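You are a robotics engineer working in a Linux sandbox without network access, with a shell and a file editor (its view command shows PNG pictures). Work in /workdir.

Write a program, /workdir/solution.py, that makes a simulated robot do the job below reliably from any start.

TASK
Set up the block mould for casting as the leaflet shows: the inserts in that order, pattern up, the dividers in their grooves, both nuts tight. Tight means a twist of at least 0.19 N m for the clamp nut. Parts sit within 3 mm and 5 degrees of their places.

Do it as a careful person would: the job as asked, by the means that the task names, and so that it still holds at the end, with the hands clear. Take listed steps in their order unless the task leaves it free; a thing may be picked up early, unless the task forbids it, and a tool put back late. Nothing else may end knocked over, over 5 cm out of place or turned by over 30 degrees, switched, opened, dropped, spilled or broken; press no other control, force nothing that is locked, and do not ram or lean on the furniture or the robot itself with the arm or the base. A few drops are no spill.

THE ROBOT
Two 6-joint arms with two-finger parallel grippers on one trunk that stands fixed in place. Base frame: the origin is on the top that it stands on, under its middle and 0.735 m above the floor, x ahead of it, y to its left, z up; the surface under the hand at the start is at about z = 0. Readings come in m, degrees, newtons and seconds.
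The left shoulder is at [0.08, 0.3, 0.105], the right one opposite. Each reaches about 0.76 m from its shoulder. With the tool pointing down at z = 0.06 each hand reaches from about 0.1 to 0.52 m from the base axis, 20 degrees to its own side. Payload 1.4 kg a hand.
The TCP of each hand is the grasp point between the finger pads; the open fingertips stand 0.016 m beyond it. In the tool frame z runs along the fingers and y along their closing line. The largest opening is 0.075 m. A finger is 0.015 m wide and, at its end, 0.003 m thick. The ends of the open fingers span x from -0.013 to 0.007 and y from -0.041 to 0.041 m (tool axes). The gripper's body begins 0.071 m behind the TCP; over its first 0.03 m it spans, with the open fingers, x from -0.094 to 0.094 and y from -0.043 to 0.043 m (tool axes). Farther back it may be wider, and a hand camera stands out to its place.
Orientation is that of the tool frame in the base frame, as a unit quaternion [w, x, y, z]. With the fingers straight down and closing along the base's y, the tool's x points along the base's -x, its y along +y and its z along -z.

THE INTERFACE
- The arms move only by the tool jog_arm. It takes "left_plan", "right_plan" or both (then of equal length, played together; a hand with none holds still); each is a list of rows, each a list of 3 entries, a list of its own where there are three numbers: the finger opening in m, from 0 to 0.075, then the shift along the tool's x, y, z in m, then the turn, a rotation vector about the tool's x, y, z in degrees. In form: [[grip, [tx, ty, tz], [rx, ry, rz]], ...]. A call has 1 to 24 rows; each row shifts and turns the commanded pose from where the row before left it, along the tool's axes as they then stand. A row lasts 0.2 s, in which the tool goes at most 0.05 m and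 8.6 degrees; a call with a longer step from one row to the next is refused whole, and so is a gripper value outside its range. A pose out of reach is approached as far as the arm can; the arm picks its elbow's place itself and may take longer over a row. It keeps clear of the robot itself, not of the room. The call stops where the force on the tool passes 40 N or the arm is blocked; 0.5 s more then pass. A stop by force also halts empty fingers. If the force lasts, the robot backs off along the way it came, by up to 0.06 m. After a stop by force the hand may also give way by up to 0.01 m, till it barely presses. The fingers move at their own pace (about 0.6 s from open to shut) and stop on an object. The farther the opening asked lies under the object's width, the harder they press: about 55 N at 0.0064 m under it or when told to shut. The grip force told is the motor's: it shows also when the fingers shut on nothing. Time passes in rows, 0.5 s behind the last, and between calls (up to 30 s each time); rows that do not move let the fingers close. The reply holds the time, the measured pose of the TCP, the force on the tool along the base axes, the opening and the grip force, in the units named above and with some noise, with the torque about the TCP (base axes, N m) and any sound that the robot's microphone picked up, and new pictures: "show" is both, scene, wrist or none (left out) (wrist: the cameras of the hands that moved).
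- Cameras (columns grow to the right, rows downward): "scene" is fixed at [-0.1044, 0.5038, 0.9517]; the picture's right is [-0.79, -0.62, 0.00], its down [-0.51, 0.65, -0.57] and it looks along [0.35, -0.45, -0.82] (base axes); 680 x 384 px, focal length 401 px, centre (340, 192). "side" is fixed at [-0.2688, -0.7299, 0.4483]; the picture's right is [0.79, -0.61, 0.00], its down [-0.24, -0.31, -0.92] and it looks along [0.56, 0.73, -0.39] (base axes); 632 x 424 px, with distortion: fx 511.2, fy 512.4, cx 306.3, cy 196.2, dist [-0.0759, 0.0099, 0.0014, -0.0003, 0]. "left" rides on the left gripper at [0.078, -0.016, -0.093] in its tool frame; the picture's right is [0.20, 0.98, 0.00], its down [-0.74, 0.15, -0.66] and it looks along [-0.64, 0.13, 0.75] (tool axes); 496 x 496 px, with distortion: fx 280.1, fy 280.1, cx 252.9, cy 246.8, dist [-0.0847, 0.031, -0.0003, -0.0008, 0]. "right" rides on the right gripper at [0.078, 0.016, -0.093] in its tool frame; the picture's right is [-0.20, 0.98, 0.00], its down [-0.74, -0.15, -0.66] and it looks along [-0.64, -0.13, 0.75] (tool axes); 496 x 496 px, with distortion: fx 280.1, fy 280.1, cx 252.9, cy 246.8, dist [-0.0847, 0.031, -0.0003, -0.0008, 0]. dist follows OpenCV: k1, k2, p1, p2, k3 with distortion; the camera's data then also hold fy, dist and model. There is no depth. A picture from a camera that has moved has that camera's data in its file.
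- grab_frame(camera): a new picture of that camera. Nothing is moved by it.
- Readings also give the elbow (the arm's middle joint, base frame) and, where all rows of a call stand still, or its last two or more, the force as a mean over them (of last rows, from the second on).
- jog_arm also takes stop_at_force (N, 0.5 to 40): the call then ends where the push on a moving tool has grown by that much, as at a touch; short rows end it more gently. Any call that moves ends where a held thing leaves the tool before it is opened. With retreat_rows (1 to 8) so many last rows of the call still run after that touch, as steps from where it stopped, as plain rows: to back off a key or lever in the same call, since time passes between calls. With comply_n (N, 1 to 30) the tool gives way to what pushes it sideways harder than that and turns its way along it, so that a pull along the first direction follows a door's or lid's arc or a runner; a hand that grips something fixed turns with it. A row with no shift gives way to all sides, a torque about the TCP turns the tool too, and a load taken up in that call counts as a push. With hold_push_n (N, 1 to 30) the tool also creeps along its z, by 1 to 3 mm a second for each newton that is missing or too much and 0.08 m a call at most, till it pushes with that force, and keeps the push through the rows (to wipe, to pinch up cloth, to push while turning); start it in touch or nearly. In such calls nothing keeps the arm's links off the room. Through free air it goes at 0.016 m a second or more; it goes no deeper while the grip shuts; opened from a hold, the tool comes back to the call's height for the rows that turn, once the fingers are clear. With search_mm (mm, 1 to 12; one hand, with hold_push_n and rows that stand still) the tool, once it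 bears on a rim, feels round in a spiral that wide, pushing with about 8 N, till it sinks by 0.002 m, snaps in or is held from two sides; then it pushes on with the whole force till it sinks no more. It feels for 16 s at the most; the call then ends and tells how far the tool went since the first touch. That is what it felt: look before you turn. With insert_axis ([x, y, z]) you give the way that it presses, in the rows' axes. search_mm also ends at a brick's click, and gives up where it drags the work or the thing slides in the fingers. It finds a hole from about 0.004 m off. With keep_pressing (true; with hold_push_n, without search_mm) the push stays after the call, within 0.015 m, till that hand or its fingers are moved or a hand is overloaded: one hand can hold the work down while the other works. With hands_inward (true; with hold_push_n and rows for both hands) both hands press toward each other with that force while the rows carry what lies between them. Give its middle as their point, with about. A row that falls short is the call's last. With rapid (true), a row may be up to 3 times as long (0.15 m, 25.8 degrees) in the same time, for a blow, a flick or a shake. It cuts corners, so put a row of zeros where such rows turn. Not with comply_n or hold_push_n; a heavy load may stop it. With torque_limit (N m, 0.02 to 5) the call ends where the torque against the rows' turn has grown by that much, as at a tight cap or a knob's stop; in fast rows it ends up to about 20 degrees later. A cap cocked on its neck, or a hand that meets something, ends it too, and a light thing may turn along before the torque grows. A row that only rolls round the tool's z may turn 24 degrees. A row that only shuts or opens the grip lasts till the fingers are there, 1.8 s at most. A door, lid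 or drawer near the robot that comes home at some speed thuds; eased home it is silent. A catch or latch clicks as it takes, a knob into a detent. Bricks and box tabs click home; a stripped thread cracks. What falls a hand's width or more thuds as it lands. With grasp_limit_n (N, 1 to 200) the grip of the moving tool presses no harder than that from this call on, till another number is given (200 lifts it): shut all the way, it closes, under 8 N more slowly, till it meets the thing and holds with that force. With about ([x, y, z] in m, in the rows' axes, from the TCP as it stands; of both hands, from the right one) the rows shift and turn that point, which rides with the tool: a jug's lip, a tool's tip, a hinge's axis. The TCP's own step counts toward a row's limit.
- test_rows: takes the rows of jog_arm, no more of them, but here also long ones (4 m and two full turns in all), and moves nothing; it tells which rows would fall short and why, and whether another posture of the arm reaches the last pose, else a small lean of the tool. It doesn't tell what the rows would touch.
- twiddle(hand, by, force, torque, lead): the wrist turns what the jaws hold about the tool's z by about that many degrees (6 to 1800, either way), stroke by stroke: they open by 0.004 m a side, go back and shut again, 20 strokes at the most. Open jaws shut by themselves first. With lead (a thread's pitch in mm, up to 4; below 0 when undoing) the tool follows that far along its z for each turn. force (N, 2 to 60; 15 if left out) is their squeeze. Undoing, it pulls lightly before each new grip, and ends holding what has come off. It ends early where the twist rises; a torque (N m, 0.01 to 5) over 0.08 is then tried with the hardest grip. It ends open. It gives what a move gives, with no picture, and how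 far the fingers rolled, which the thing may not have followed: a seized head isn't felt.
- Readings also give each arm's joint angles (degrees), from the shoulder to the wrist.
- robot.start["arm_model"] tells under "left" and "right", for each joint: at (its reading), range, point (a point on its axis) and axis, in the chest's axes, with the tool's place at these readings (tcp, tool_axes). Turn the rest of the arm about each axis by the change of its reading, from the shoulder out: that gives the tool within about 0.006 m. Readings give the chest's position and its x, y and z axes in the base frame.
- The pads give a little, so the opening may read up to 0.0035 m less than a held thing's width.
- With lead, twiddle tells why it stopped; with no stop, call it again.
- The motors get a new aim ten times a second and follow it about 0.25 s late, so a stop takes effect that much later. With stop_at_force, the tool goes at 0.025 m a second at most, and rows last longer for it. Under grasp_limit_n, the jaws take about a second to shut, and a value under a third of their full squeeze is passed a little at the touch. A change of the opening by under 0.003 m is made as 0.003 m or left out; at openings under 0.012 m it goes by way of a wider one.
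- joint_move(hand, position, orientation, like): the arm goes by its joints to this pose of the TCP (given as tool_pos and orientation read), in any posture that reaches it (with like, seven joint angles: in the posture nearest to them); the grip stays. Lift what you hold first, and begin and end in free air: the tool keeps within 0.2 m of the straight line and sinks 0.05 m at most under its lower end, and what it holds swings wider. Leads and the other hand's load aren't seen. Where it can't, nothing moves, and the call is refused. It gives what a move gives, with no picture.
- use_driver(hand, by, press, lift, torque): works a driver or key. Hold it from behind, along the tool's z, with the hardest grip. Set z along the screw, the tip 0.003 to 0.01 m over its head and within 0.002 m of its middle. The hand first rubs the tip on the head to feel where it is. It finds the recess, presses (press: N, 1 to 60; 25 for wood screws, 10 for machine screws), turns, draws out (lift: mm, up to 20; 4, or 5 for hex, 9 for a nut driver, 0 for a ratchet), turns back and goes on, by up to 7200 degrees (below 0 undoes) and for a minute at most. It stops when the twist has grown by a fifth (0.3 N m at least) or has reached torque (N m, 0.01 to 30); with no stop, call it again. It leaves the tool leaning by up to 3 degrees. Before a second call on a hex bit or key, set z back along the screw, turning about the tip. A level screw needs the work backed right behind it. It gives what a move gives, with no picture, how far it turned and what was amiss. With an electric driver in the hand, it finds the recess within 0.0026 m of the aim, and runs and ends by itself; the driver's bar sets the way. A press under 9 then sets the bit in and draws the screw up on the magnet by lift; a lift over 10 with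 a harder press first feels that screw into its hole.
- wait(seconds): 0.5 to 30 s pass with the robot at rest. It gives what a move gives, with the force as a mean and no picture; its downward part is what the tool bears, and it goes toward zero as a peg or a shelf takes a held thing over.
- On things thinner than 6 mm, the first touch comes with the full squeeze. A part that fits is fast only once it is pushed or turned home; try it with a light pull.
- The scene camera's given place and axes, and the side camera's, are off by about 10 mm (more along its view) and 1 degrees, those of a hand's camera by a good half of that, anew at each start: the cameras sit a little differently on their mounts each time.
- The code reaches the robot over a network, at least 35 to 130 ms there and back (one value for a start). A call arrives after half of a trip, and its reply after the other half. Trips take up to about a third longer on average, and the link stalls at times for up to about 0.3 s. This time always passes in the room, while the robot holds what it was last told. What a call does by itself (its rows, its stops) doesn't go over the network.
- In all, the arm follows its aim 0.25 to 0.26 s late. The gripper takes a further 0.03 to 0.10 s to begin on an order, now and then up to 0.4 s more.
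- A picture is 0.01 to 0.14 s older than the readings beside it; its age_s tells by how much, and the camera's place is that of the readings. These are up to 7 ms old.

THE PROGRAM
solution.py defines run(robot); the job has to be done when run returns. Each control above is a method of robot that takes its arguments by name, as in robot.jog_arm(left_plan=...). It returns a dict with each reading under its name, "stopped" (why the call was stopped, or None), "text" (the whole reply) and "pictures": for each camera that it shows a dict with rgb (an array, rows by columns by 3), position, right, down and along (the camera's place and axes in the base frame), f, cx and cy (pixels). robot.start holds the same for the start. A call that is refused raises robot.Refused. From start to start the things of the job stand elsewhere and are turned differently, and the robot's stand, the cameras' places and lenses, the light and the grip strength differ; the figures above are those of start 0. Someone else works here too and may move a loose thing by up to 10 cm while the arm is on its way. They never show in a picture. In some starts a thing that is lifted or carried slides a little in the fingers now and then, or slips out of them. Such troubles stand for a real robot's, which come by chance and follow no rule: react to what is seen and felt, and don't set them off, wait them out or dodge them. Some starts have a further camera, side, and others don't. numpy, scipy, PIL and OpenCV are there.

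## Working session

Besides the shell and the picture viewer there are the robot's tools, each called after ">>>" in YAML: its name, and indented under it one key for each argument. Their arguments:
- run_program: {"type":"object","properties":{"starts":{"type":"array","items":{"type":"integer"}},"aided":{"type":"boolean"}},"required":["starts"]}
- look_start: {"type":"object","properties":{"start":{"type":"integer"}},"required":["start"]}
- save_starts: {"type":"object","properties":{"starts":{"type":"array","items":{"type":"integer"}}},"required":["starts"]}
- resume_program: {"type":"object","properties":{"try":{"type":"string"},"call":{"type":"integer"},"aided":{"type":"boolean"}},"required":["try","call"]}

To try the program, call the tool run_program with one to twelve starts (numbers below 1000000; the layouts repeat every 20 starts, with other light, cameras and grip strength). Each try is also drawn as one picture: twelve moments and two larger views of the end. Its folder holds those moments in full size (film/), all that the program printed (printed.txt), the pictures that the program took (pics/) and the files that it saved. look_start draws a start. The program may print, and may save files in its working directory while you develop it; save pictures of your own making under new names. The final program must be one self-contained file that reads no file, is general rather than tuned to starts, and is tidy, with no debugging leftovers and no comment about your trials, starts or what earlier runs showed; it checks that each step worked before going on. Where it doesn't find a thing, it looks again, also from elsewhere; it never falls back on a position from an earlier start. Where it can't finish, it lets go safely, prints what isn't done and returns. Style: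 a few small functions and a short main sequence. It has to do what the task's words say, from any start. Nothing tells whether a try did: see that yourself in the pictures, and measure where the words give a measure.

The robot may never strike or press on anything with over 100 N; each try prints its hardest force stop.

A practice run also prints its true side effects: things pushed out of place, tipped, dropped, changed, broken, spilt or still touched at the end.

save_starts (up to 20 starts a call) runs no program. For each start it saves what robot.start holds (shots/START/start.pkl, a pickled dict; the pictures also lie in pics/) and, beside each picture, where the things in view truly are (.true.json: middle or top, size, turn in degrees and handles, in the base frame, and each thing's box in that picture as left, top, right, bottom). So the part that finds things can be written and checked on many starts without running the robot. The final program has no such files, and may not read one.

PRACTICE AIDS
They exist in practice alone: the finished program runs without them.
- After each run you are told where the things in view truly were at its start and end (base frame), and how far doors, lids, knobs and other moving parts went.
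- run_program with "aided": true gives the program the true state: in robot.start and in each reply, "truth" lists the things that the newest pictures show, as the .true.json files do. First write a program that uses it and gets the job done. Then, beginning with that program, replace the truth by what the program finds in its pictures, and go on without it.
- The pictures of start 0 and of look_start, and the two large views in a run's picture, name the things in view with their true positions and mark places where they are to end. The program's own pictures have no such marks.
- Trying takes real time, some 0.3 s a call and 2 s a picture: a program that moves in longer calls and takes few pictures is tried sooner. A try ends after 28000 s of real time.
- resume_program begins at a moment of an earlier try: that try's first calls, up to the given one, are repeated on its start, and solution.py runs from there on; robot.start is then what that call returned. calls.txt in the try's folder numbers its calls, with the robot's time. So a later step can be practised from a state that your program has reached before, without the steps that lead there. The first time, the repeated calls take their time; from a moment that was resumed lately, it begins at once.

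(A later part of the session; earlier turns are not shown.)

```bash
cd /workdir; cat src/a_core.py src/b_shapes.py src/c_links.py src/c_parts.py
```

```text
"""Sets up the block mould: inserts, rails, dividers, clamp bars, nuts.

The hand cameras measure every part by matching the edges of its model to the picture.
Lengths are in metres, angles in degrees, poses are 4 x 4 matrices in the base frame.
"""
import collections
import contextlib
import itertools

import cv2
import numpy as np
from numpy.linalg import inv, norm
from scipy import ndimage
from scipy.optimize import least_squares, linear_sum_assignment
from scipy.spatial import ConvexHull, cKDTree
from scipy.spatial.transform import Rotation

MM = 0.001
UP = np.array([0.0, 0.0, 1.0])


class Trouble(Exception):
    """A step did not work out."""


# ---------------------------------------------------------------- poses

def shift(x=0.0, y=0.0, z=0.0):
    x, y, z = np.broadcast_arrays(x, y, z)
    pose = np.tile(np.eye(4), x.shape + (1, 1))
    pose[..., :3, 3] = np.stack([x, y, z], -1)
    return pose


def turn(axis, degrees):
    angle = np.radians(degrees)
    i, j = {"x": (1, 2), "y": (2, 0), "z": (0, 1)}[axis]
    pose = np.tile(np.eye(4), np.shape(angle) + (1, 1))
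    pose[..., i, i] = pose[..., j, j] = np.cos(angle)
    pose[..., j, i], pose[..., i, j] = np.sin(angle), -np.sin(angle)
    return pose


def from_step(step):
    """The pose for a shift and a rotation vector."""
    pose = shift(*step[..., :3].T)
    pose[..., :3, :3] = Rotation.from_rotvec(step[..., 3:], degrees=True).as_matrix()
    return pose


def to_step(pose):
    return np.concatenate([pose[..., :3, 3], Rotation.from_matrix(pose[..., :3, :3]).as_rotvec(degrees=True)], -1)


def between(start, end, step):
    """Poses along the straight way, both ends included; a degree counts as a millimetre."""
    way = to_step(inv(start) @ end)
    count = int(max(norm(way[:3]), norm(way[3:]) * MM) / step) + 2
    return start @ from_step(np.linspace(0, 1, count)[:, None] * way)


def carry(pose, points):
    return points @ np.swapaxes(pose[..., :3, :3], -1, -2) + pose[..., None, :3, 3]


def place_of(pose):
    return shift(*pose[:3, 3])


def yaw_of(vector):
    return np.degrees(np.arctan2(vector[1], vector[0]))


def tilt_of(pose):
    return np.degrees(np.arccos(np.clip(pose[..., 2, 2], -1, 1)))


def hand_down(yaw, pitch):
    """Fingers down, the camera behind them as seen along yaw, the tips swung ahead by pitch."""
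    return turn("z", yaw) @ turn("y", 180.0 - np.asarray(pitch))


def spread(x, y, z, about_x, about_y, about_z):
    """Standard deviations of a pose, given in millimetres and degrees."""
    return np.array([x * MM, y * MM, z * MM, about_x, about_y, about_z])


# ---------------------------------------------------------------- shapes (built from millimetres)

class Shape:
    """Convex solids for sight lines and clearance, and the lines that show in a picture."""

    def __init__(self, planes=(), dots=(), edges=(), drums=()):
        self.planes = np.reshape(planes, (-1, 14, 4))
        self.dots = np.reshape(dots, (-1, 3))
        self.edges = np.reshape(edges, (-1, 2, 3))
        self.drums = np.reshape(drums, (-1, 3, 3))

    def __add__(self, other):
        return Shape(*map(np.concatenate, zip(vars(self).values(), vars(other).values())))

    def at(self, pose):
        drums = np.concatenate([carry(pose, self.drums[:, :2]), self.drums[:, 2:]], 1)
        return Shape(self.planes @ inv(pose), carry(pose, self.dots), carry(pose, self.edges), drums)

    def bare(self):
        return Shape(self.planes, self.dots)

    def near(self, point, reach):
        heights = self.planes[..., :3] @ point + self.planes[..., 3]
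        return Shape(self.planes[heights.max(-1) < reach], self.dots[norm(self.dots - point, axis=1) < reach])

    def lines_from(self, eye):
        """The short pieces of all edges and of the drums' outlines."""
        lines = [self.edges]
        for bottom, top, (radius, _, _) in self.drums:
            axis = (top - bottom) / norm(top - bottom)
            side = np.cross(axis, eye - bottom)
            sine = min(radius / norm(side), 1.0)
            side /= norm(side)
            for sign in (-1, 1):
                out = radius * (sign * side * np.sqrt(1 - sine ** 2) + np.cross(side, axis) * sine)
                lines.append(pieces(bottom + out, top + out, 2 * MM))
        return np.concatenate(lines)

    def distance(self, points):
        """How far points lie outside the solids (negative: inside)."""
        heights = points @ self.planes[..., :3].reshape(-1, 3).T + self.planes[..., 3].ravel()
        return heights.reshape(points.shape[:-1] + self.planes.shape[:2]).max(-1).min(-1, initial=1.0)

    def hides(self, eye, points, margin):
        """Which points lie behind the solids, these grown by the margin."""
        start = self.planes[..., :3] @ eye + self.planes[..., 3] - margin
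        rate = np.einsum("nc,mkc->nmk", points - eye, self.planes[..., :3])
        crossing = -start / np.where(rate == 0, 1e-12, rate)
        enter = np.where(rate < 0, crossing, 0.0).max(-1)
        leave = np.where(rate >= 0, crossing, 1.0).min(-1)
        return (np.maximum(enter, 0.0) < np.minimum(leave, 1.0)).any(-1)


def pieces(start, end, length):
    points = np.linspace(start, end, max(2, int(norm(end - start) / length)) + 1)
    return np.stack([points[:-1], points[1:]], 1)


def line(*corners, length=3):
    corners = np.array(corners, float) * MM
    return Shape(edges=np.concatenate([pieces(a, b, length * MM) for a, b in zip(corners, corners[1:])]))


def rectangle(xs, ys, z, length=3):
    return line(*[(xs[i], ys[j], z) for i, j in ((0, 0), (1, 0), (1, 1), (0, 1), (0, 0))], length=length)


def circle(x, y, z, radius):
    angles = np.linspace(0, 2 * np.pi, int(2 * radius) + 7)
    points = np.c_[x + radius * np.cos(angles), y + radius * np.sin(angles), np.full(len(angles), z)] * MM
    return Shape(edges=np.stack([points[:-1], points[1:]], 1))


def solid(corners, spacing=8):
    """The convex hull of the corners, with dots along its ridges."""
    hull = ConvexHull(np.array(corners, float) * MM)
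    planes = np.unique(hull.equations.round(7) + 0.0, axis=0)
    if len(planes) > 14: raise ValueError(len(planes))  #dev
    touching = np.abs(hull.points @ planes[:, :3].T + planes[:, 3]) < 1e-6
    ridges = [pieces(hull.points[i], hull.points[j], spacing * MM) for i, j in itertools.combinations(hull.vertices, 2)
              if (touching[i] & touching[j]).sum() > 1]
    return Shape(np.resize(planes, (14, 4)), np.unique(np.concatenate(ridges).reshape(-1, 3).round(6), axis=0))


def box(xs, ys, zs, length=3):
    uprights = [line((x, y, zs[0]), (x, y, zs[1]), length=length) for x in xs for y in ys]
    rims = [rectangle(xs, ys, z, length) for z in zs]
    return sum(uprights + rims, solid(list(itertools.product(xs, ys, zs)), 3 * length))


def drum(x, y, zs, radius, sides=12):
    angles = np.arange(sides) * 2 * np.pi / sides
    body = solid([(x + radius * np.cos(a), y + radius * np.sin(a), z) for a in angles for z in zs])
    return body + Shape(drums=np.array([(x, y, zs[0]), (x, y, zs[1]), (radius, 0, 0)]) * MM)


# ---------------------------------------------------------------- the arm's geometry

SHOULDER_OUT, SHOULDER_UP = 0.02, 0.105
UPPER_ARM, FOREARM, FOREARM_BEND, WRIST_LINK = 0.264, 0.25225, 13.76, 0.074
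WRIST_TO_TOOL = shift(0.044, 0.0, 0.1663)


def link_poses(joints, foot):
    """Shoulder, elbow, wrist and tool for joint angles (swing, three bends, lean, roll)."""
    swing, lift, bend, pitch, lean, roll = np.moveaxis(joints, -1, 0)
    shoulder = shift(*foot, SHOULDER_UP) @ turn("z", swing) @ shift(SHOULDER_OUT) @ turn("y", lift)
    elbow = shoulder @ shift(z=UPPER_ARM) @ turn("y", bend - FOREARM_BEND)
    wrist = elbow @ shift(z=FOREARM) @ turn("y", pitch + FOREARM_BEND) @ shift(z=WRIST_LINK)
    return shoulder, elbow, wrist, wrist @ turn("x", lean) @ turn("z", roll) @ WRIST_TO_TOOL


def joints_for(tool, foot):
    """The joint angles for tool poses; NaN where the arm is too short."""
    wrist = tool @ inv(WRIST_TO_TOOL)
    x, y, z = np.moveaxis(wrist[..., :3, 3] - [*foot, SHOULDER_UP], -1, 0)
    swing = np.degrees(np.arctan2(y, x))
    axes = turn("z", -swing) @ wrist
    total = np.arctan2(axes[..., 0, 2], axes[..., 2, 2]) % (2 * np.pi)
    out = np.hypot(x, y) - SHOULDER_OUT - WRIST_LINK * np.sin(total)
    z = z - WRIST_LINK * np.cos(total)
    with np.errstate(invalid="ignore"):
        knee = np.arccos((out ** 2 + z ** 2 - UPPER_ARM ** 2 - FOREARM ** 2) / (2 * UPPER_ARM * FOREARM))
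    lift = np.arctan2(out, z) - np.arctan2(FOREARM * np.sin(knee), UPPER_ARM + FOREARM * np.cos(knee))
    bend = knee + np.radians(FOREARM_BEND)
    lean = -np.arcsin(np.clip(axes[..., 1, 2], -1, 1))
    roll = np.arctan2(axes[..., 1, 0], axes[..., 1, 1])
    return np.degrees(np.stack([np.radians(swing), lift, bend, total - lift - bend, lean, roll], -1))


# ---------------------------------------------------------------- the mould's parts and the hand

POST_X, POST_Y, STUD_TOP = 38, 101, 60
POCKETS_Y, GROOVES_Y = (56, 0, -56), (84, 28, -28, -84)
RACK_X, RACK_Y = -70, (-215, -260, -305, -350)
PLATE_TOP, BOARD_TOP = 21.5 * MM, 9.5 * MM


def plate_shape():
    shape = box((-70, 70), (-125, 125), (-12, 0), 5) + line((-54, -125, 0), (-54, 125, 0), length=5)
    for y in POCKETS_Y:
        shape += rectangle((-25, 25), (y - 25, y + 25), 0, 4)
    for x, y in itertools.product((-POST_X, POST_X), (-POST_Y, 0, POST_Y)):
        shape += drum(x, y, (0, 49 if y else STUD_TOP - 1), 3, 6)
    return shape


def insert_shape():
    return box((-24.5, 24.5), (-24.5, 24.5), (0, 17.8), 2)


def rail_shape():
    """The holes lie on the y axis; the grooves open toward -x."""
    outline = [(9, 113), (-13, 113)]
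    for y in GROOVES_Y:
        outline += [(-13, y + 3.5), (-7.5, y + 3.5), (-7.5, y - 3.5), (-13, y - 3.5)]
    outline += [(-13, -113), (9, -113), (9, 113)]
    shape = box((-13, 9), (-113, 113), (0, 40)).bare()
    for z in (0, 40):
        shape += line(*[(x, y, z) for x, y in outline])
        shape += sum((circle(0, y, z, 3.7) for y in (-POST_Y, 0, POST_Y)), Shape())
    return sum((line((x, y, 0), (x, y, 40), length=4) for x, y in outline[1:] if x != -7.5), shape)


def bar_shape():
    holes = [circle(0, y, z, 3.7) for y in (-POST_Y, 0, POST_Y) for z in (0, 8)]
    return sum(holes, box((-12, 12), (-113, 113), (0, 8)))


def divider_shape():
    return box((-30, 30), (-3, 3), (0, 40), 2)


def nut_shape():
    rims = [circle(0, 0, z, radius) for z, radius in ((0, 8), (5, 13.1), (16, 13.1), (0, 3), (16, 3))]
    return sum(rims, drum(0, 0, (0, 5), 8) + drum(0, 0, (5, 16), 13.1))


def finger_shape():
    """The finger on the +y side, its pad at y = 0."""
    levels = [(16, -6, 2.7), (-11, -31, 7.4), (-43, -62, 21), (-71, -94, 27)]
    corners = [[(x, y, z) for x in (4.5, far) for y in (0, thick)] for z, far, thick in levels]
    outline = line((4.5, 0, 16), (4.5, 2.7, 16), (4.5, 7.4, -10.8), (4.5, 17.9, -36), length=1.5)
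    outline += line((-6, 0, 16), (-8.8, 0, 13), (-16.5, 0, 5), (-35.3, 1.1, -16), length=1.5)
    return outline + solid(sum(corners[:2], []), 5) + solid(sum(corners[1:], []), 10)


def fittings_shape():
    """The dividers' rack and the battens for the bars, which are fixed to the work board."""
    rack = [box((RACK_X - 25, RACK_X + 25), (y + side - 3, y + side + 3), (-12, 0), 4) for y in RACK_Y for side in (-7, 7)]
    battens = [box((25, 135), (y - 5, y + 5), (-12, -4), 5) for y in (-370, -230)]
    return sum(rack + battens, Shape()).bare()


PLATE, FITTINGS, FINGER = plate_shape(), fittings_shape(), finger_shape()
SLAB, STRIP = box((-160, 200), (-450, 450), (-21, -12), 10), box((-70, -54), (-125, 125), (-12, 0))
FINGERTIP, PADS = shift(-0.75 * MM, 0, 16 * MM), shift(-2.5 * MM, 0, 9 * MM)
PITCHES = (-30, -20, -10, 0, 7, 14, 21, 28, 35, 42)
MIRROR = np.diag([1.0, -1.0, 1.0, 1.0])
PALM = box((-94, 12), (-65, 65), (-110, -60), 8).bare()
WRIST = box((-80, -8), (-36, 36), (-200, -110), 10).bare()
CAMERA_BODY = box((-20, 20), (-20, 20), (-25, 2), 5).bare()


def hand_shape(opening):
    finger = FINGER.at(shift(y=opening / 2))
    return PALM + finger + finger.at(MIRROR)


def grasps(yaws, heights, offsets=(0,), pitches=PITCHES, leans=(), point=FINGERTIP, middle=0, penalty=0):
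    """Hand poses in a part's frame with a point of the fingers at a height, and what speaks against each."""
    attitudes = [(pitch, 0) for pitch in pitches] + [(0, lean) for lean in leans]
    yaw, height, offset, pitch, lean = np.array([(*spot, *attitude) for spot in itertools.product(yaws, heights, offsets)
                                                 for attitude in attitudes]).T
    height = height + 5 * np.abs(np.sin(np.radians(pitch))) * (point is FINGERTIP)
    spots = shift(middle * MM, 0, height * MM) @ turn("z", yaw) @ shift(offset * MM)
    awkward = np.abs(offset) / 30 + np.minimum(((pitch - 3) / 20) ** 2, 9) + np.abs(lean) * 0.7
    return spots @ hand_down(0, pitch) @ turn("x", lean) @ inv(point), awkward + penalty


def marks(spots, z):
    """For points in the holes and grooves of a top face: a point on the face before, the point, one behind."""
    return np.array([[(x + aside, y + along, z) for along in (-6.5, inside, 6.5)]
                     for x, y in spots for aside in (-1, 1) for inside in (-2, 0, 2)]) * MM


class Kind:
    """A sort of loose part: its shape and colours, how it can lie, how it is held and how far it sinks in."""

    def __init__(self, name, count, shape, colours, twins, holds, width, sink, squeeze=200, leans=(0,), marks=None):
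        self.name, self.count, self.shape, self.colours, self.twins = name, count, shape, colours, np.array(twins)
        self.grasps, self.awkward = map(np.concatenate, zip(*holds))
        self.width, self.sink, self.squeeze = width * MM, sink * MM, squeeze
        self.middle = shift(*(shape.dots.min(0) + shape.dots.max(0)) / 2)
        self.length, self.marks = np.ptp(shape.dots, axis=0).max(), marks
        self.rests = [self.leaning(lean) for lean in leans]

    def leaning(self, degrees):
        """The part on the floor, its middle over the origin."""
        pose = turn("y", degrees) @ inv(self.middle)
        return shift(z=-carry(pose, self.shape.dots)[:, 2].min()) @ pose


# Colours are polygons over log(red / green) and log(blue / green).
PINK = [(0.3, 0.3), (0.85, 0.3), (0.85, -0.05), (0.7, -0.25), (0.3, -0.03)]
GREEN = [(-1.2, -0.15), (-0.2, -0.15), (-0.12, -1.6), (-1.2, -1.6)]
BLUE = [(-1.2, 0.1), (-0.3, 0.1), (-0.25, 0.8), (-1.2, 0.8)]
BROWN = [(0.37, -0.3), (0.8, -0.4), (1.2, -0.9), (1.2, -1.9), (0.6, -1.9), (0.42, -0.8)]
RED = [(0.75, 0.0), (2.5, 0.2), (2.5, -0.9), (1.3, -0.8), (0.8, -0.3)]
BRASS = [(-0.1, -0.3), (0.06, -0.33), (0.28, -0.68), (0.42, -1.1), (0.55, -1.9), (0.1, -1.9)]

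TOO_AWKWARD = 6  # such a grasp will do to move a part, but not to seat it
SAME, HALF_TURN, QUARTERS, ALL_ROUND = np.eye(4), turn("z", 180), (0, 90, 180, 270), range(0, 360, 15)
ALONG, HOLES = (-60, -42, -14, 0, 14, 42, 60), [(0, y) for y in (-POST_Y, 0, POST_Y)]
DRAWN_BACK = (-42, -37, -32, -26, -14, 0)
SIDEWAYS = tuple(side + lean for side in (-90, 90) for lean in (-39, -32, -22, 0, 22, 32, 39))
INSERTS = [Kind(name + " insert", 1, insert_shape(), colours, turn("z", QUARTERS), width=49, sink=4, squeeze=22,
                holds=[grasps(QUARTERS, [7]), grasps(QUARTERS, [9], (-14, 0, 12, 20), DRAWN_BACK, penalty=TOO_AWKWARD)])
           for name, colours in (("flower", PINK), ("pyramid", GREEN), ("ring", BLUE))]
RAIL = Kind("rail", 2, rail_shape(), BROWN, [SAME], width=22, sink=STUD_TOP,
            holds=[grasps((90, 270), [21], ALONG, leans=(-20, -10, 10, 20), middle=-2)],
            marks=marks(HOLES + [(-10, y) for y in GROOVES_Y], 40))
DIVIDER = Kind("divider", 4, divider_shape(), None, [SAME, HALF_TURN], width=6, sink=40, holds=[grasps((0, 180), [27])])
BAR = Kind("clamp bar", 2, bar_shape(), RED, [SAME, HALF_TURN], width=24, sink=STUD_TOP - 40,
           holds=[grasps((90, 270), [1], ALONG, leans=(-10, 10))], marks=marks(HOLES, 8))
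BAR.rests.append(shift(z=8 * MM) @ BAR.rests[0])
NUT = Kind("nut", 2, nut_shape(), BRASS, turn("z", ALL_ROUND), width=26.5, sink=STUD_TOP - 48, leans=(0, 44, 90),
           holds=[grasps(ALL_ROUND, [11.5], pitches=PITCHES + SIDEWAYS, point=PADS),
                  grasps(ALL_ROUND, [13], [-4], DRAWN_BACK, point=PADS, penalty=TOO_AWKWARD),
                  grasps(ALL_ROUND, (4, 18), pitches=SIDEWAYS, point=PADS, penalty=TOO_AWKWARD)])
KINDS = INSERTS + [RAIL, DIVIDER, BAR, NUT]
```

```bash
cd /workdir; cat src/d_view.py src/e_arm.py
```

```text
# ---------------------------------------------------------------- pictures

SIZE = 544
FAINT_EDGE = 0.025


class View:
    """A hand-camera picture, freed of distortion, with the camera's pose and the hand in front of it."""

    def __init__(self, picture, camera, hand, grey=0.0):
        self.camera, self.hand, self.focal, self.located = camera, hand, picture["f"], False
        lens = np.array([[picture["f"], 0, picture["cx"]], [0, picture.get("fy", picture["f"]), picture["cy"]], [0, 0, 1]])
        plain = np.array([[self.focal, 0, SIZE / 2], [0, self.focal, SIZE / 2], [0, 0, 1]])
        source, _ = cv2.initUndistortRectifyMap(lens, np.array(picture.get("dist", np.zeros(5))), None, plain,
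                                                (SIZE, SIZE), cv2.CV_32FC2)
        rgb = cv2.remap(np.float32(picture["rgb"]), source, None, cv2.INTER_CUBIC, borderMode=cv2.BORDER_REPLICATE)
        self.rgb = np.maximum(rgb, 0)
        self.inside = np.zeros((SIZE, SIZE), bool)
        self.inside[3:-3, 3:-3] = ((source > 3) & (source < np.array(picture["rgb"].shape[1::-1]) - 4)).all(-1)[3:-3, 3:-3]
        self.tones = np.log(self.rgb + 12)
        levels = np.log(cv2.GaussianBlur(self.rgb, None, 0.9) + 2)
        self.chroma = levels[..., ::2] - levels[..., 1:2] - grey
        self.free = self.inside.copy()
        for planes in hand.planes:
            self.free &= ~self.covered_by(hand.dots[Shape(planes).distance(hand.dots) < 1e-5], 2)
        smooth = cv2.GaussianBlur(self.tones, None, 0.8)
        slope = (cv2.Scharr(smooth, -1, 1, 0) + 1j * cv2.Scharr(smooth, -1, 0, 1)) / 32
        heading = (slope ** 2).mean(-1)
        heading *= self.inside / (cv2.dilate(np.abs(heading), np.ones((3, 3))) + FAINT_EDGE ** 2)
        self.headings = np.dstack([heading.real, heading.imag]).astype(np.float32)

    @property
    def eye(self):
        return self.camera[:3, 3]

    def move(self, motion):
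        self.camera, self.hand = motion @ self.camera, self.hand.at(motion)

    def pixels(self, points):
        local = carry(inv(self.camera), points)
        return local[..., :2] / np.maximum(local[..., 2:], 0.01) * self.focal + SIZE / 2

    def points_at(self, pixels, height):
        """Where the sight lines through pixels come down to a height."""
        rays = (pixels - SIZE / 2) / self.focal @ self.camera[:3, :2].T + self.camera[:3, 2]
        return self.eye + rays * (height - self.eye[2]) / np.minimum(rays[..., 2:], -0.01)

    def covered_by(self, points, grown=0):
        mask = np.zeros((SIZE, SIZE), np.uint8)
        cv2.fillConvexPoly(mask, cv2.convexHull(np.int32(self.pixels(points) * 8)), 1, shift=3)
        return cv2.dilate(mask, np.ones((2 * grown + 1,) * 2)) > 0

    def tint(self, colours):
        """Where the picture has one of the colours."""
        table = cv2.fillPoly(np.zeros((SIZE, SIZE), np.uint8), [np.int32(np.multiply(colours, 100) + SIZE / 2)], 1)
        return np.float32(look_up(table, self.chroma * 100 + SIZE / 2) * (self.rgb.max(-1) > 12) * self.inside)

    def shows(self, points, hiders=Shape()):
        ahead = (points - self.eye) @ self.camera[:3, 2] > 0.02
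        seen = ahead & look_up(self.inside, self.pixels(points))
        seen[seen] = ~(self.hand + hiders).hides(self.eye, points[seen], 0.6 * MM)
        return seen

    def lines(self, shape, hiders=Shape()):
        """The pieces of a shape's edges that this picture can show."""
        lines = shape.lines_from(self.eye)
        lines = lines[self.shows(lines.mean(1), hiders)]
        lines = lines[~shape.hides(self.eye, lines.mean(1), -0.15 * MM)]
        return lines[norm(np.diff(self.pixels(lines), axis=1)[:, 0], axis=1) > 0.8]

    def crossings(self, lines):
        """Middles and normals of line pieces in the picture."""
        ends = self.pixels(lines)
        along = ends[..., 1, :] - ends[..., 0, :]
        return ends.mean(-2), along[..., ::-1] * [1, -1] / (norm(along, axis=-1, keepdims=True) + 1e-9)

    def edges_near(self, middles, normals, reach):
        """Offsets along the normals to the nearest clear edge, and its strength."""
        offsets = np.arange(-reach - 2, reach + 2.1, 0.5)
        across = middles[:, None] + offsets[:, None] * normals[:, None]
        along = (normals[:, ::-1] * [1, -1])[:, None]
        profile = sum(cv2.remap(self.tones, np.float32(across + k * along), None, cv2.INTER_CUBIC) for k in range(-2, 3))
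        slope = norm(ndimage.gaussian_filter1d(profile, 1.5, axis=1, order=1), axis=2) * 2 / 5 / np.sqrt(3)
        before, here, after = slope[:, 2:-4], slope[:, 3:-3], slope[:, 4:-2]
        merit = ((here > before) & (here >= after)) * here / (here + FAINT_EDGE) / (1 + (offsets[3:-3] / reach) ** 2)
        best = np.arange(len(merit)), merit.argmax(1)
        bend = np.minimum(before - 2 * here + after, -1e-9)[best]
        return offsets[3:-3][best[1]] + 0.25 * (before - after)[best] / bend, here[best] * (merit[best] > 0)


def look_up(image, pixels):
    column, row = np.moveaxis(np.clip(np.rint(pixels), 0, SIZE - 1).astype(int), -1, 0)
    return image[row, column]


# ---------------------------------------------------------------- matching a model to a picture

def rarity(lines):
    """Weights that let the few lines across a long part count nearly as much as the many along it."""
    ways = np.diff(lines, axis=1)[:, 0]
    ways /= norm(ways, axis=1, keepdims=True)
    weights = ((np.abs(ways @ ways.T) > 0.8).sum(1) + 8.0) ** -0.75
    return weights / weights.sum()


class Match:
    """The motion that brings a shape onto its edges in a picture, within a spread about a pivot."""

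    def __init__(self, view, shape, pivot, spread, hiders=Shape(), tint=None):
        self.view, self.pivot, self.spread = view, pivot, spread
        self.step, self.count, self.share, self.doubt = np.zeros(6), 0, 0.0, spread
        lines = view.lines(shape, hiders)
        if len(lines) >= 12:
            self.search(lines, shape.dots[view.shows(shape.dots, hiders)], tint)
        for reaches in ((2.5, 2.0), (1.5, 1.5, 1.5)):
            lines = carry(inv(self.motion), view.lines(shape.at(self.motion), hiders))
            for reach in reaches if len(lines) >= 12 else ():
                self.refine(lines, reach)

    @property
    def motion(self):
        return self.motions(self.step)

    def motions(self, steps):
        """Steps are counted in standard deviations."""
        return self.pivot @ from_step(steps * self.spread) @ inv(self.pivot)

    def moved(self, steps, lines):
        return carry(self.motions(steps), lines.reshape(-1, 3)).reshape(steps.shape[:-1] + lines.shape)

    def search(self, lines, dots, tint):
        """Draws ever closer crowds of poses round those that lie best on edges and on the part's colour."""
        view, random = self.view, np.random.default_rng(0)
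        lines = lines[np.argsort(random.exponential(size=len(lines)) / rarity(lines))[:140]]
        dots, weights = dots[random.permutation(len(dots))[:60]], rarity(lines)
        tint = None if tint is None else cv2.GaussianBlur(tint, None, 1)

        def ranked(steps, blur):
            middles, normals = view.crossings(self.moved(steps, lines))
            headings = look_up(cv2.GaussianBlur(view.headings, None, blur), middles)
            nx, ny = np.moveaxis(normals, -1, 0)
            score = np.maximum(headings[..., 0] * (nx * nx - ny * ny) + headings[..., 1] * 2 * nx * ny, 0) @ weights
            if tint is not None and len(dots):
                score += 0.5 * look_up(tint, view.pixels(self.moved(steps, dots))).mean(1)
            return steps[np.argsort(0.002 * (steps ** 2).sum(1) - score)]

        steps = np.r_[[np.zeros(6)], random.normal(size=(1200, 6))]
        for _ in range(9):
            scatter = np.median(norm(view.pixels(self.moved(steps[:100], lines[:, 0])).std(0), axis=-1))
            best = ranked(steps, np.clip(scatter / 4, 0.7, 3.0))[:20]
            if scatter < 1.2:
                break
            noise = random.multivariate_normal(np.zeros(6), np.cov(best.T) + 1e-6 * np.eye(6), 300)
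            steps = np.r_[best[random.integers(0, 20, 300) * random.integers(1, 21, 300) // 20] + 0.7 * noise, best]
        slides = np.linspace(-4, 4, 81)[:, None, None] * np.eye(6)[:3]
        self.step = ranked(best[0] + slides.reshape(-1, 6), 0.7)[0]

    def refine(self, lines, reach):
        middles, normals = self.view.crossings(self.moved(self.step + np.r_[[np.zeros(6)], 0.01 * np.eye(6)], lines))
        offsets, strength = self.view.edges_near(middles[0], normals[0], reach)
        rates = ((middles[1:] - middles[0]) * normals[0]).sum(-1).T / 0.01
        change = np.zeros(6)
        for scale in (reach / 2, reach / 3, reach / 4):
            misses = offsets - rates @ change
            weights = strength ** 2 / (strength ** 2 + FAINT_EDGE ** 2) / (1 + (misses / scale) ** 2)
            stiffness = rates.T * weights @ rates + np.eye(6)
            change = np.linalg.solve(stiffness, rates.T * weights @ offsets - self.step)
        self.step = self.step + change
        found = (np.abs(offsets - rates @ change) < 0.7) & (strength > 0.4 * FAINT_EDGE)
        self.count, self.share = found.sum(), found @ rarity(lines)
        self.doubt = np.sqrt(np.diag(inv(stiffness))) * self.spread


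def slide_to_marks(view, kind, pose):
    """How far a long part has to slide along itself for its holes and grooves to stand out most."""
    slides = np.arange(-62, 63) * MM
    pixels = view.pixels(carry(pose @ shift(y=slides), kind.marks.reshape(-1, 3))).reshape(len(slides), -1, 3, 2)
    before, inside, behind = np.moveaxis(look_up(cv2.GaussianBlur(view.tones, None, 0.8), pixels), 2, 0)
    contrast = np.minimum(norm(inside - before, axis=-1), norm(inside - behind, axis=-1)) - norm(before - behind, axis=-1) / 2
    score = (np.clip(contrast, 0, 0.4) * look_up(view.free, pixels).all(-1)).sum(1)
    clear = score.max() > 1.3 * score[np.abs(slides) < 1.5 * MM].max() + 0.8
    return slides[score > 0.95 * score.max()].mean() if clear else 0.0


def measure(view, kind, pose, doubt, hiders=Shape(), pivot=None):
    """The pose near a guess at which a part best fits the picture, and how well it fits (0 to 1)."""
    tint = view.tint(kind.colours) if kind.colours else None
    pivot = pose @ kind.middle if pivot is None else pivot
    match = Match(view, kind.shape.at(pose), pivot, doubt, hiders, tint)
    pose = match.motion @ pose
    slide = 0.0 if kind.marks is None else slide_to_marks(view, kind, pose)
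    if slide:
        slid = pose @ shift(y=slide)
        other = Match(view, kind.shape.at(slid), pivot, np.minimum(doubt, spread(1, 1, 1, 1, 1, 1)), hiders, tint)
        DEV.log("    slide %.0f %.2f %.2f" % (slide * 1e3, match.share, other.share))  #dev
        if other.share > match.share - 0.02:
            match, pose = other, other.motion @ slid
    DEV.match(view, kind.name, match, kind.shape.at(pose), hiders)  #dev
    if tint is None:
        return pose, match.share
    dots = carry(pose, kind.shape.dots)
    body = view.covered_by(dots) & view.free
    halo = view.covered_by(dots, 5) & view.free
    glare = view.rgb[..., :2].min(-1) > 235
    overlap = np.maximum(tint, glare)[body].sum() / (body.sum() + tint[halo & ~body].sum() + 1)
    return pose, np.sqrt(match.share * overlap) * min(1, look_up(view.inside, view.pixels(dots)).mean() / 0.7)


# ---------------------------------------------------------------- an arm

WIDE_OPEN = 0.075
LOWEST = np.array([-140, -85, 30, -86, -85, -115])
HIGHEST = np.array([140, 115, 170, 86, 85, 115])
FRICTION = np.array([0.25, 0.7, 0.6, 0.6, 0.4, 0.45])
TREMBLE = np.repeat([1.9, -1.7, 1.5, -1.3, 1.1, -0.9, 0.7, -0.5, 0], 2)[:-1, None] * FRICTION * [1, 1, -1, 1, 1, 1]
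SWAY_ROWS = np.array([8, 8, 8, 7, 7, 5.4])
CALIBRATION_SPREAD = np.r_[5.0, [3.0] * 5, spread(0.3, 0.3, 0.3, 0.3, 0.3, 0.3), 30 * MM, 30 * MM, 5 * MM]


def camera_of(picture):
    pose = shift(*picture["position"])
    pose[:3, :3] = Rotation.from_matrix(np.c_[picture["right"], picture["down"], picture["along"]]).as_matrix()
    return pose


class Arm:
    """Moves one arm, and learns from its camera how far the readings lie from the truth."""

    def __init__(self, robot, side):
        self.robot, self.side = robot, side
        self.outward = 1 if side == "left" else -1
        self.foot = np.add(robot.start["arm_model"][side]["point"][0], robot.start["chest position"])[:2]
        self.errors, self.sightings, self.fix, self.swayed, self.mount_known = np.zeros(15), [], np.eye(4), 0, False
        self.grip, self.command, self.lag, self.grey = WIDE_OPEN, None, np.zeros(6), np.array([0.03, -0.06])
        self.note(robot.start)
        self.plain_mount = inv(self.reading) @ camera_of(robot.start["pictures"][side])

    def note(self, reply):
        self.reply, self.opening = reply, reply[self.side + "_width"]
        self.reading = shift(*reply[self.side + "_tool_pos"])
        self.reading[:3, :3] = Rotation.from_quat(np.roll(reply[self.side + "_orientation"], -1)).as_matrix()
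        angles = np.delete(reply[self.side + "_joint angles"], 2) - [0, 0, 0, 0, 90, 0]
        angles *= [-self.outward, 1, 1, 1, -self.outward, -self.outward]
        finer = joints_for(self.reading, self.foot)
        self.joints = finer if np.abs(finer - angles).max() < 1 else angles

    def model(self, joints, errors):
        """The true pose of the hand, given the errors of the joints (6), the camera's mount (6) and the foot (3)."""
        return shift(*errors[12:]) @ link_poses(joints + errors[:6], self.foot)[-1]

    def mount_for(self, errors):
        return FINGERTIP @ from_step(errors[6:12]) @ inv(FINGERTIP) @ self.plain_mount

    def pose_at(self, joints):
        return self.fix @ self.model(joints, self.errors)

    @property
    def pose(self):
        return self.pose_at(self.joints)

    @property
    def stand(self):
        """Where the arm's foot is, as measured against the mould."""
        return self.foot + self.errors[12:14]

    def solve(self, poses):
        """The readings at which the hand truly stands at the poses."""
        return joints_for(inv(self.fix @ shift(*self.errors[12:])) @ poses, self.foot) - self.errors[:6]

    def reach(self, poses):
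        joints = self.solve(poses)
        if (self.margin(joints) < -3).any():
            raise Trouble("a pose is out of reach")
        return joints

    def body(self, opening):
        return (hand_shape(opening) + WRIST + CAMERA_BODY.at(self.plain_mount)).bare()

    def margin(self, joints):
        """Degrees to the nearest joint limit; negative out of reach."""
        return np.nan_to_num(np.minimum(joints - LOWEST, HIGHEST - joints).min(-1), nan=-99.0)

    def learn(self, camera):
        """Takes in where the camera truly is now."""
        self.sightings.append((self.joints, camera))
        joints, cameras = map(np.array, zip(*self.sightings[-40:] + self.sightings[:8]))

        def misses(scaled):
            errors = scaled * CALIBRATION_SPREAD
            apart = to_step(self.mount_for(errors) @ inv(cameras) @ self.model(joints, errors))
            return np.r_[(apart / spread(1.5, 1.5, 1.5, 0.4, 0.4, 0.4)).ravel(), scaled]

        self.errors = least_squares(misses, self.errors / CALIBRATION_SPREAD, loss="soft_l1", f_scale=2).x * CALIBRATION_SPREAD
        self.fix = camera @ inv(self.model(self.joints, self.errors) @ self.mount_for(self.errors))

    def find_mount(self):
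        """Tells from the fingers' outline where the camera sits on the hand."""
        view = self.picture()
        fingers, view.hand = Shape(edges=view.hand.edges), Shape()
        pivot = place_of(self.pose @ FINGERTIP) @ inv(place_of(view.camera)) @ view.camera
        match = max((Match(view, fingers, pivot, spread(size, size, 1.6 * size, 0.6, 0.6, 0.6)) for size in (4, 7, 10)),
                    key=lambda match: match.share)
        DEV.log("mount", self.side, match.share, match.step * match.spread * U)  #dev
        if match.share > 0.8:
            self.plain_mount = inv(match.motion @ self.pose) @ view.camera
        return match.share > 0.8

    def picture(self):
        picture = self.robot.grab_frame(camera=self.side)["pictures"][self.side]
        view = View(picture, self.pose @ self.mount_for(self.errors), hand_shape(self.opening).at(self.pose), self.grey)
        DEV.view(self, view, picture)  #dev
        return view

    def anchor(self):
        """Makes the command known again, after the start or a stop of either arm."""
        x, y, z, w = Rotation.from_matrix(self.reading[:3, :3]).as_quat()
        self.command = self.joints
        with contextlib.suppress(self.robot.Refused):
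            self.note(self.robot.joint_move(hand=self.side, position=self.reading[:3, 3].tolist(), orientation=[w, x, y, z],
                                            like=self.reply[self.side + "_joint angles"]))

    def plan(self, path):
        """The rows from each entry of a path of joints to the next, as a call takes them."""
        poses = link_poses(np.array(path), self.foot)[-1]
        steps = to_step(inv(poses[:-1]) @ poses[1:])
        return {self.side + "_plan": [[float(self.grip), step[:3].tolist(), step[3:].tolist()] for step in steps]}

    def gets_to(self, pose, margin):
        """Asks the robot whether the hand stays clear of its body at a pose that is nearer to it by a margin."""
        inward = min(np.r_[self.stand - pose[:2, 3], 0], np.r_[-pose[:2, 3], 0], key=norm)
        if norm(inward) > 0.25:
            return True
        goal = self.solve(shift(*inward / norm(inward) * margin) @ pose)
        path = np.linspace(self.joints if self.command is None else self.command, goal, 9)
        return self.margin(goal) > 0 and "no clear posture" not in self.robot.test_rows(**self.plan(path))["text"]

    def follow(self, path, **options):
        """Commands the joints through a path, a row for each entry or more. True if nothing stopped it."""
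        if self.command is None:
            self.anchor()
        points = [self.command]
        for joints in path:
            step = to_step(inv(link_poses(points[-1], self.foot)[-1]) @ link_poses(joints, self.foot)[-1])
            count = max(norm(step[:3]) / 0.035, norm(step[3:]) / 8.2, np.abs(joints - points[-1]).max() / 11)
            points += list(np.linspace(points[-1], joints, int(count / (2.5 if "rapid" in options else 1)) + 2)[1:])
        for first in range(0, len(points) - 1, 24):
            self.note(self.robot.jog_arm(**self.plan(points[first:first + 25]), **options))
            DEV.jog(self, points[first + 1:first + 25], options)  #dev
            if self.reply["stopped"] or "out of reach" in self.reply["text"]:
                self.command = None
                return False
        self.command = points[-1]
        return True

    def set_grip(self, opening, **options):
        self.grip = opening
        self.follow([self.joints if self.command is None else self.command], **options)

    def glide(self, *poses, step=10 * MM, **options):
        """Goes straight from pose to pose, leading each joint by its friction."""
        legs = [self.reach(between(start, end, step)) for start, end in zip((self.pose,) + poses, poses)]
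        led = [leg[1:] + 0.8 * FRICTION * np.clip((leg[-1] - leg[0]) / 0.3, -1, 1) for leg in legs]
        return self.follow(np.concatenate(led) + self.lag, **options)

    def shimmy(self, poses, pivot, sway, step):
        """Goes from pose to pose while swaying about a pivot, so that a held part finds its way in."""
        way = np.concatenate([between(start, end, step)[1:] for start, end in zip(poses, poses[1:])])
        waves = np.sin(2 * np.pi * ((self.swayed + np.arange(len(way)))[:, None] / SWAY_ROWS + [0.25, 0, 0, 0, 0, 0]))
        path = self.reach(pivot @ from_step(waves * sway) @ inv(pivot) @ way)
        lead = 0.8 * FRICTION * np.clip(np.diff(path, axis=0, prepend=[self.joints]) / 0.08, -1, 1)
        self.swayed += len(way)
        return self.follow(path + lead + self.lag)

    def relax(self):
        """Stops pressing on what the hand touches."""
        self.follow([self.joints + self.lag])

    def miss(self, pose, points, upright=1.0):
        """How far points fixed to the hand lie from where they would with the hand at the pose."""
        return norm((carry(pose, points) - carry(self.pose, points)) * [1, 1, upright], axis=1).max()

    def settle(self, pose, points, tolerance, tries=3, upright=1.0):
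        """Brings the hand to a near pose with a dying tremble, which takes the friction out of the joints."""
        for _ in range(tries):
            if self.miss(pose, points, upright) < tolerance:
                break
            goal = self.reach(pose)
            self.follow(goal + self.lag + TREMBLE)
            self.lag = np.clip(self.lag + 0.4 * (goal - self.joints), -3, 3)
            DEV.log("   settle", round(self.miss(pose, points, upright) * 1e3, 2), to_step(inv(place_of(pose)) @ self.pose @ inv(pose) @ place_of(pose)) * U, "lag", self.lag)  #dev
```

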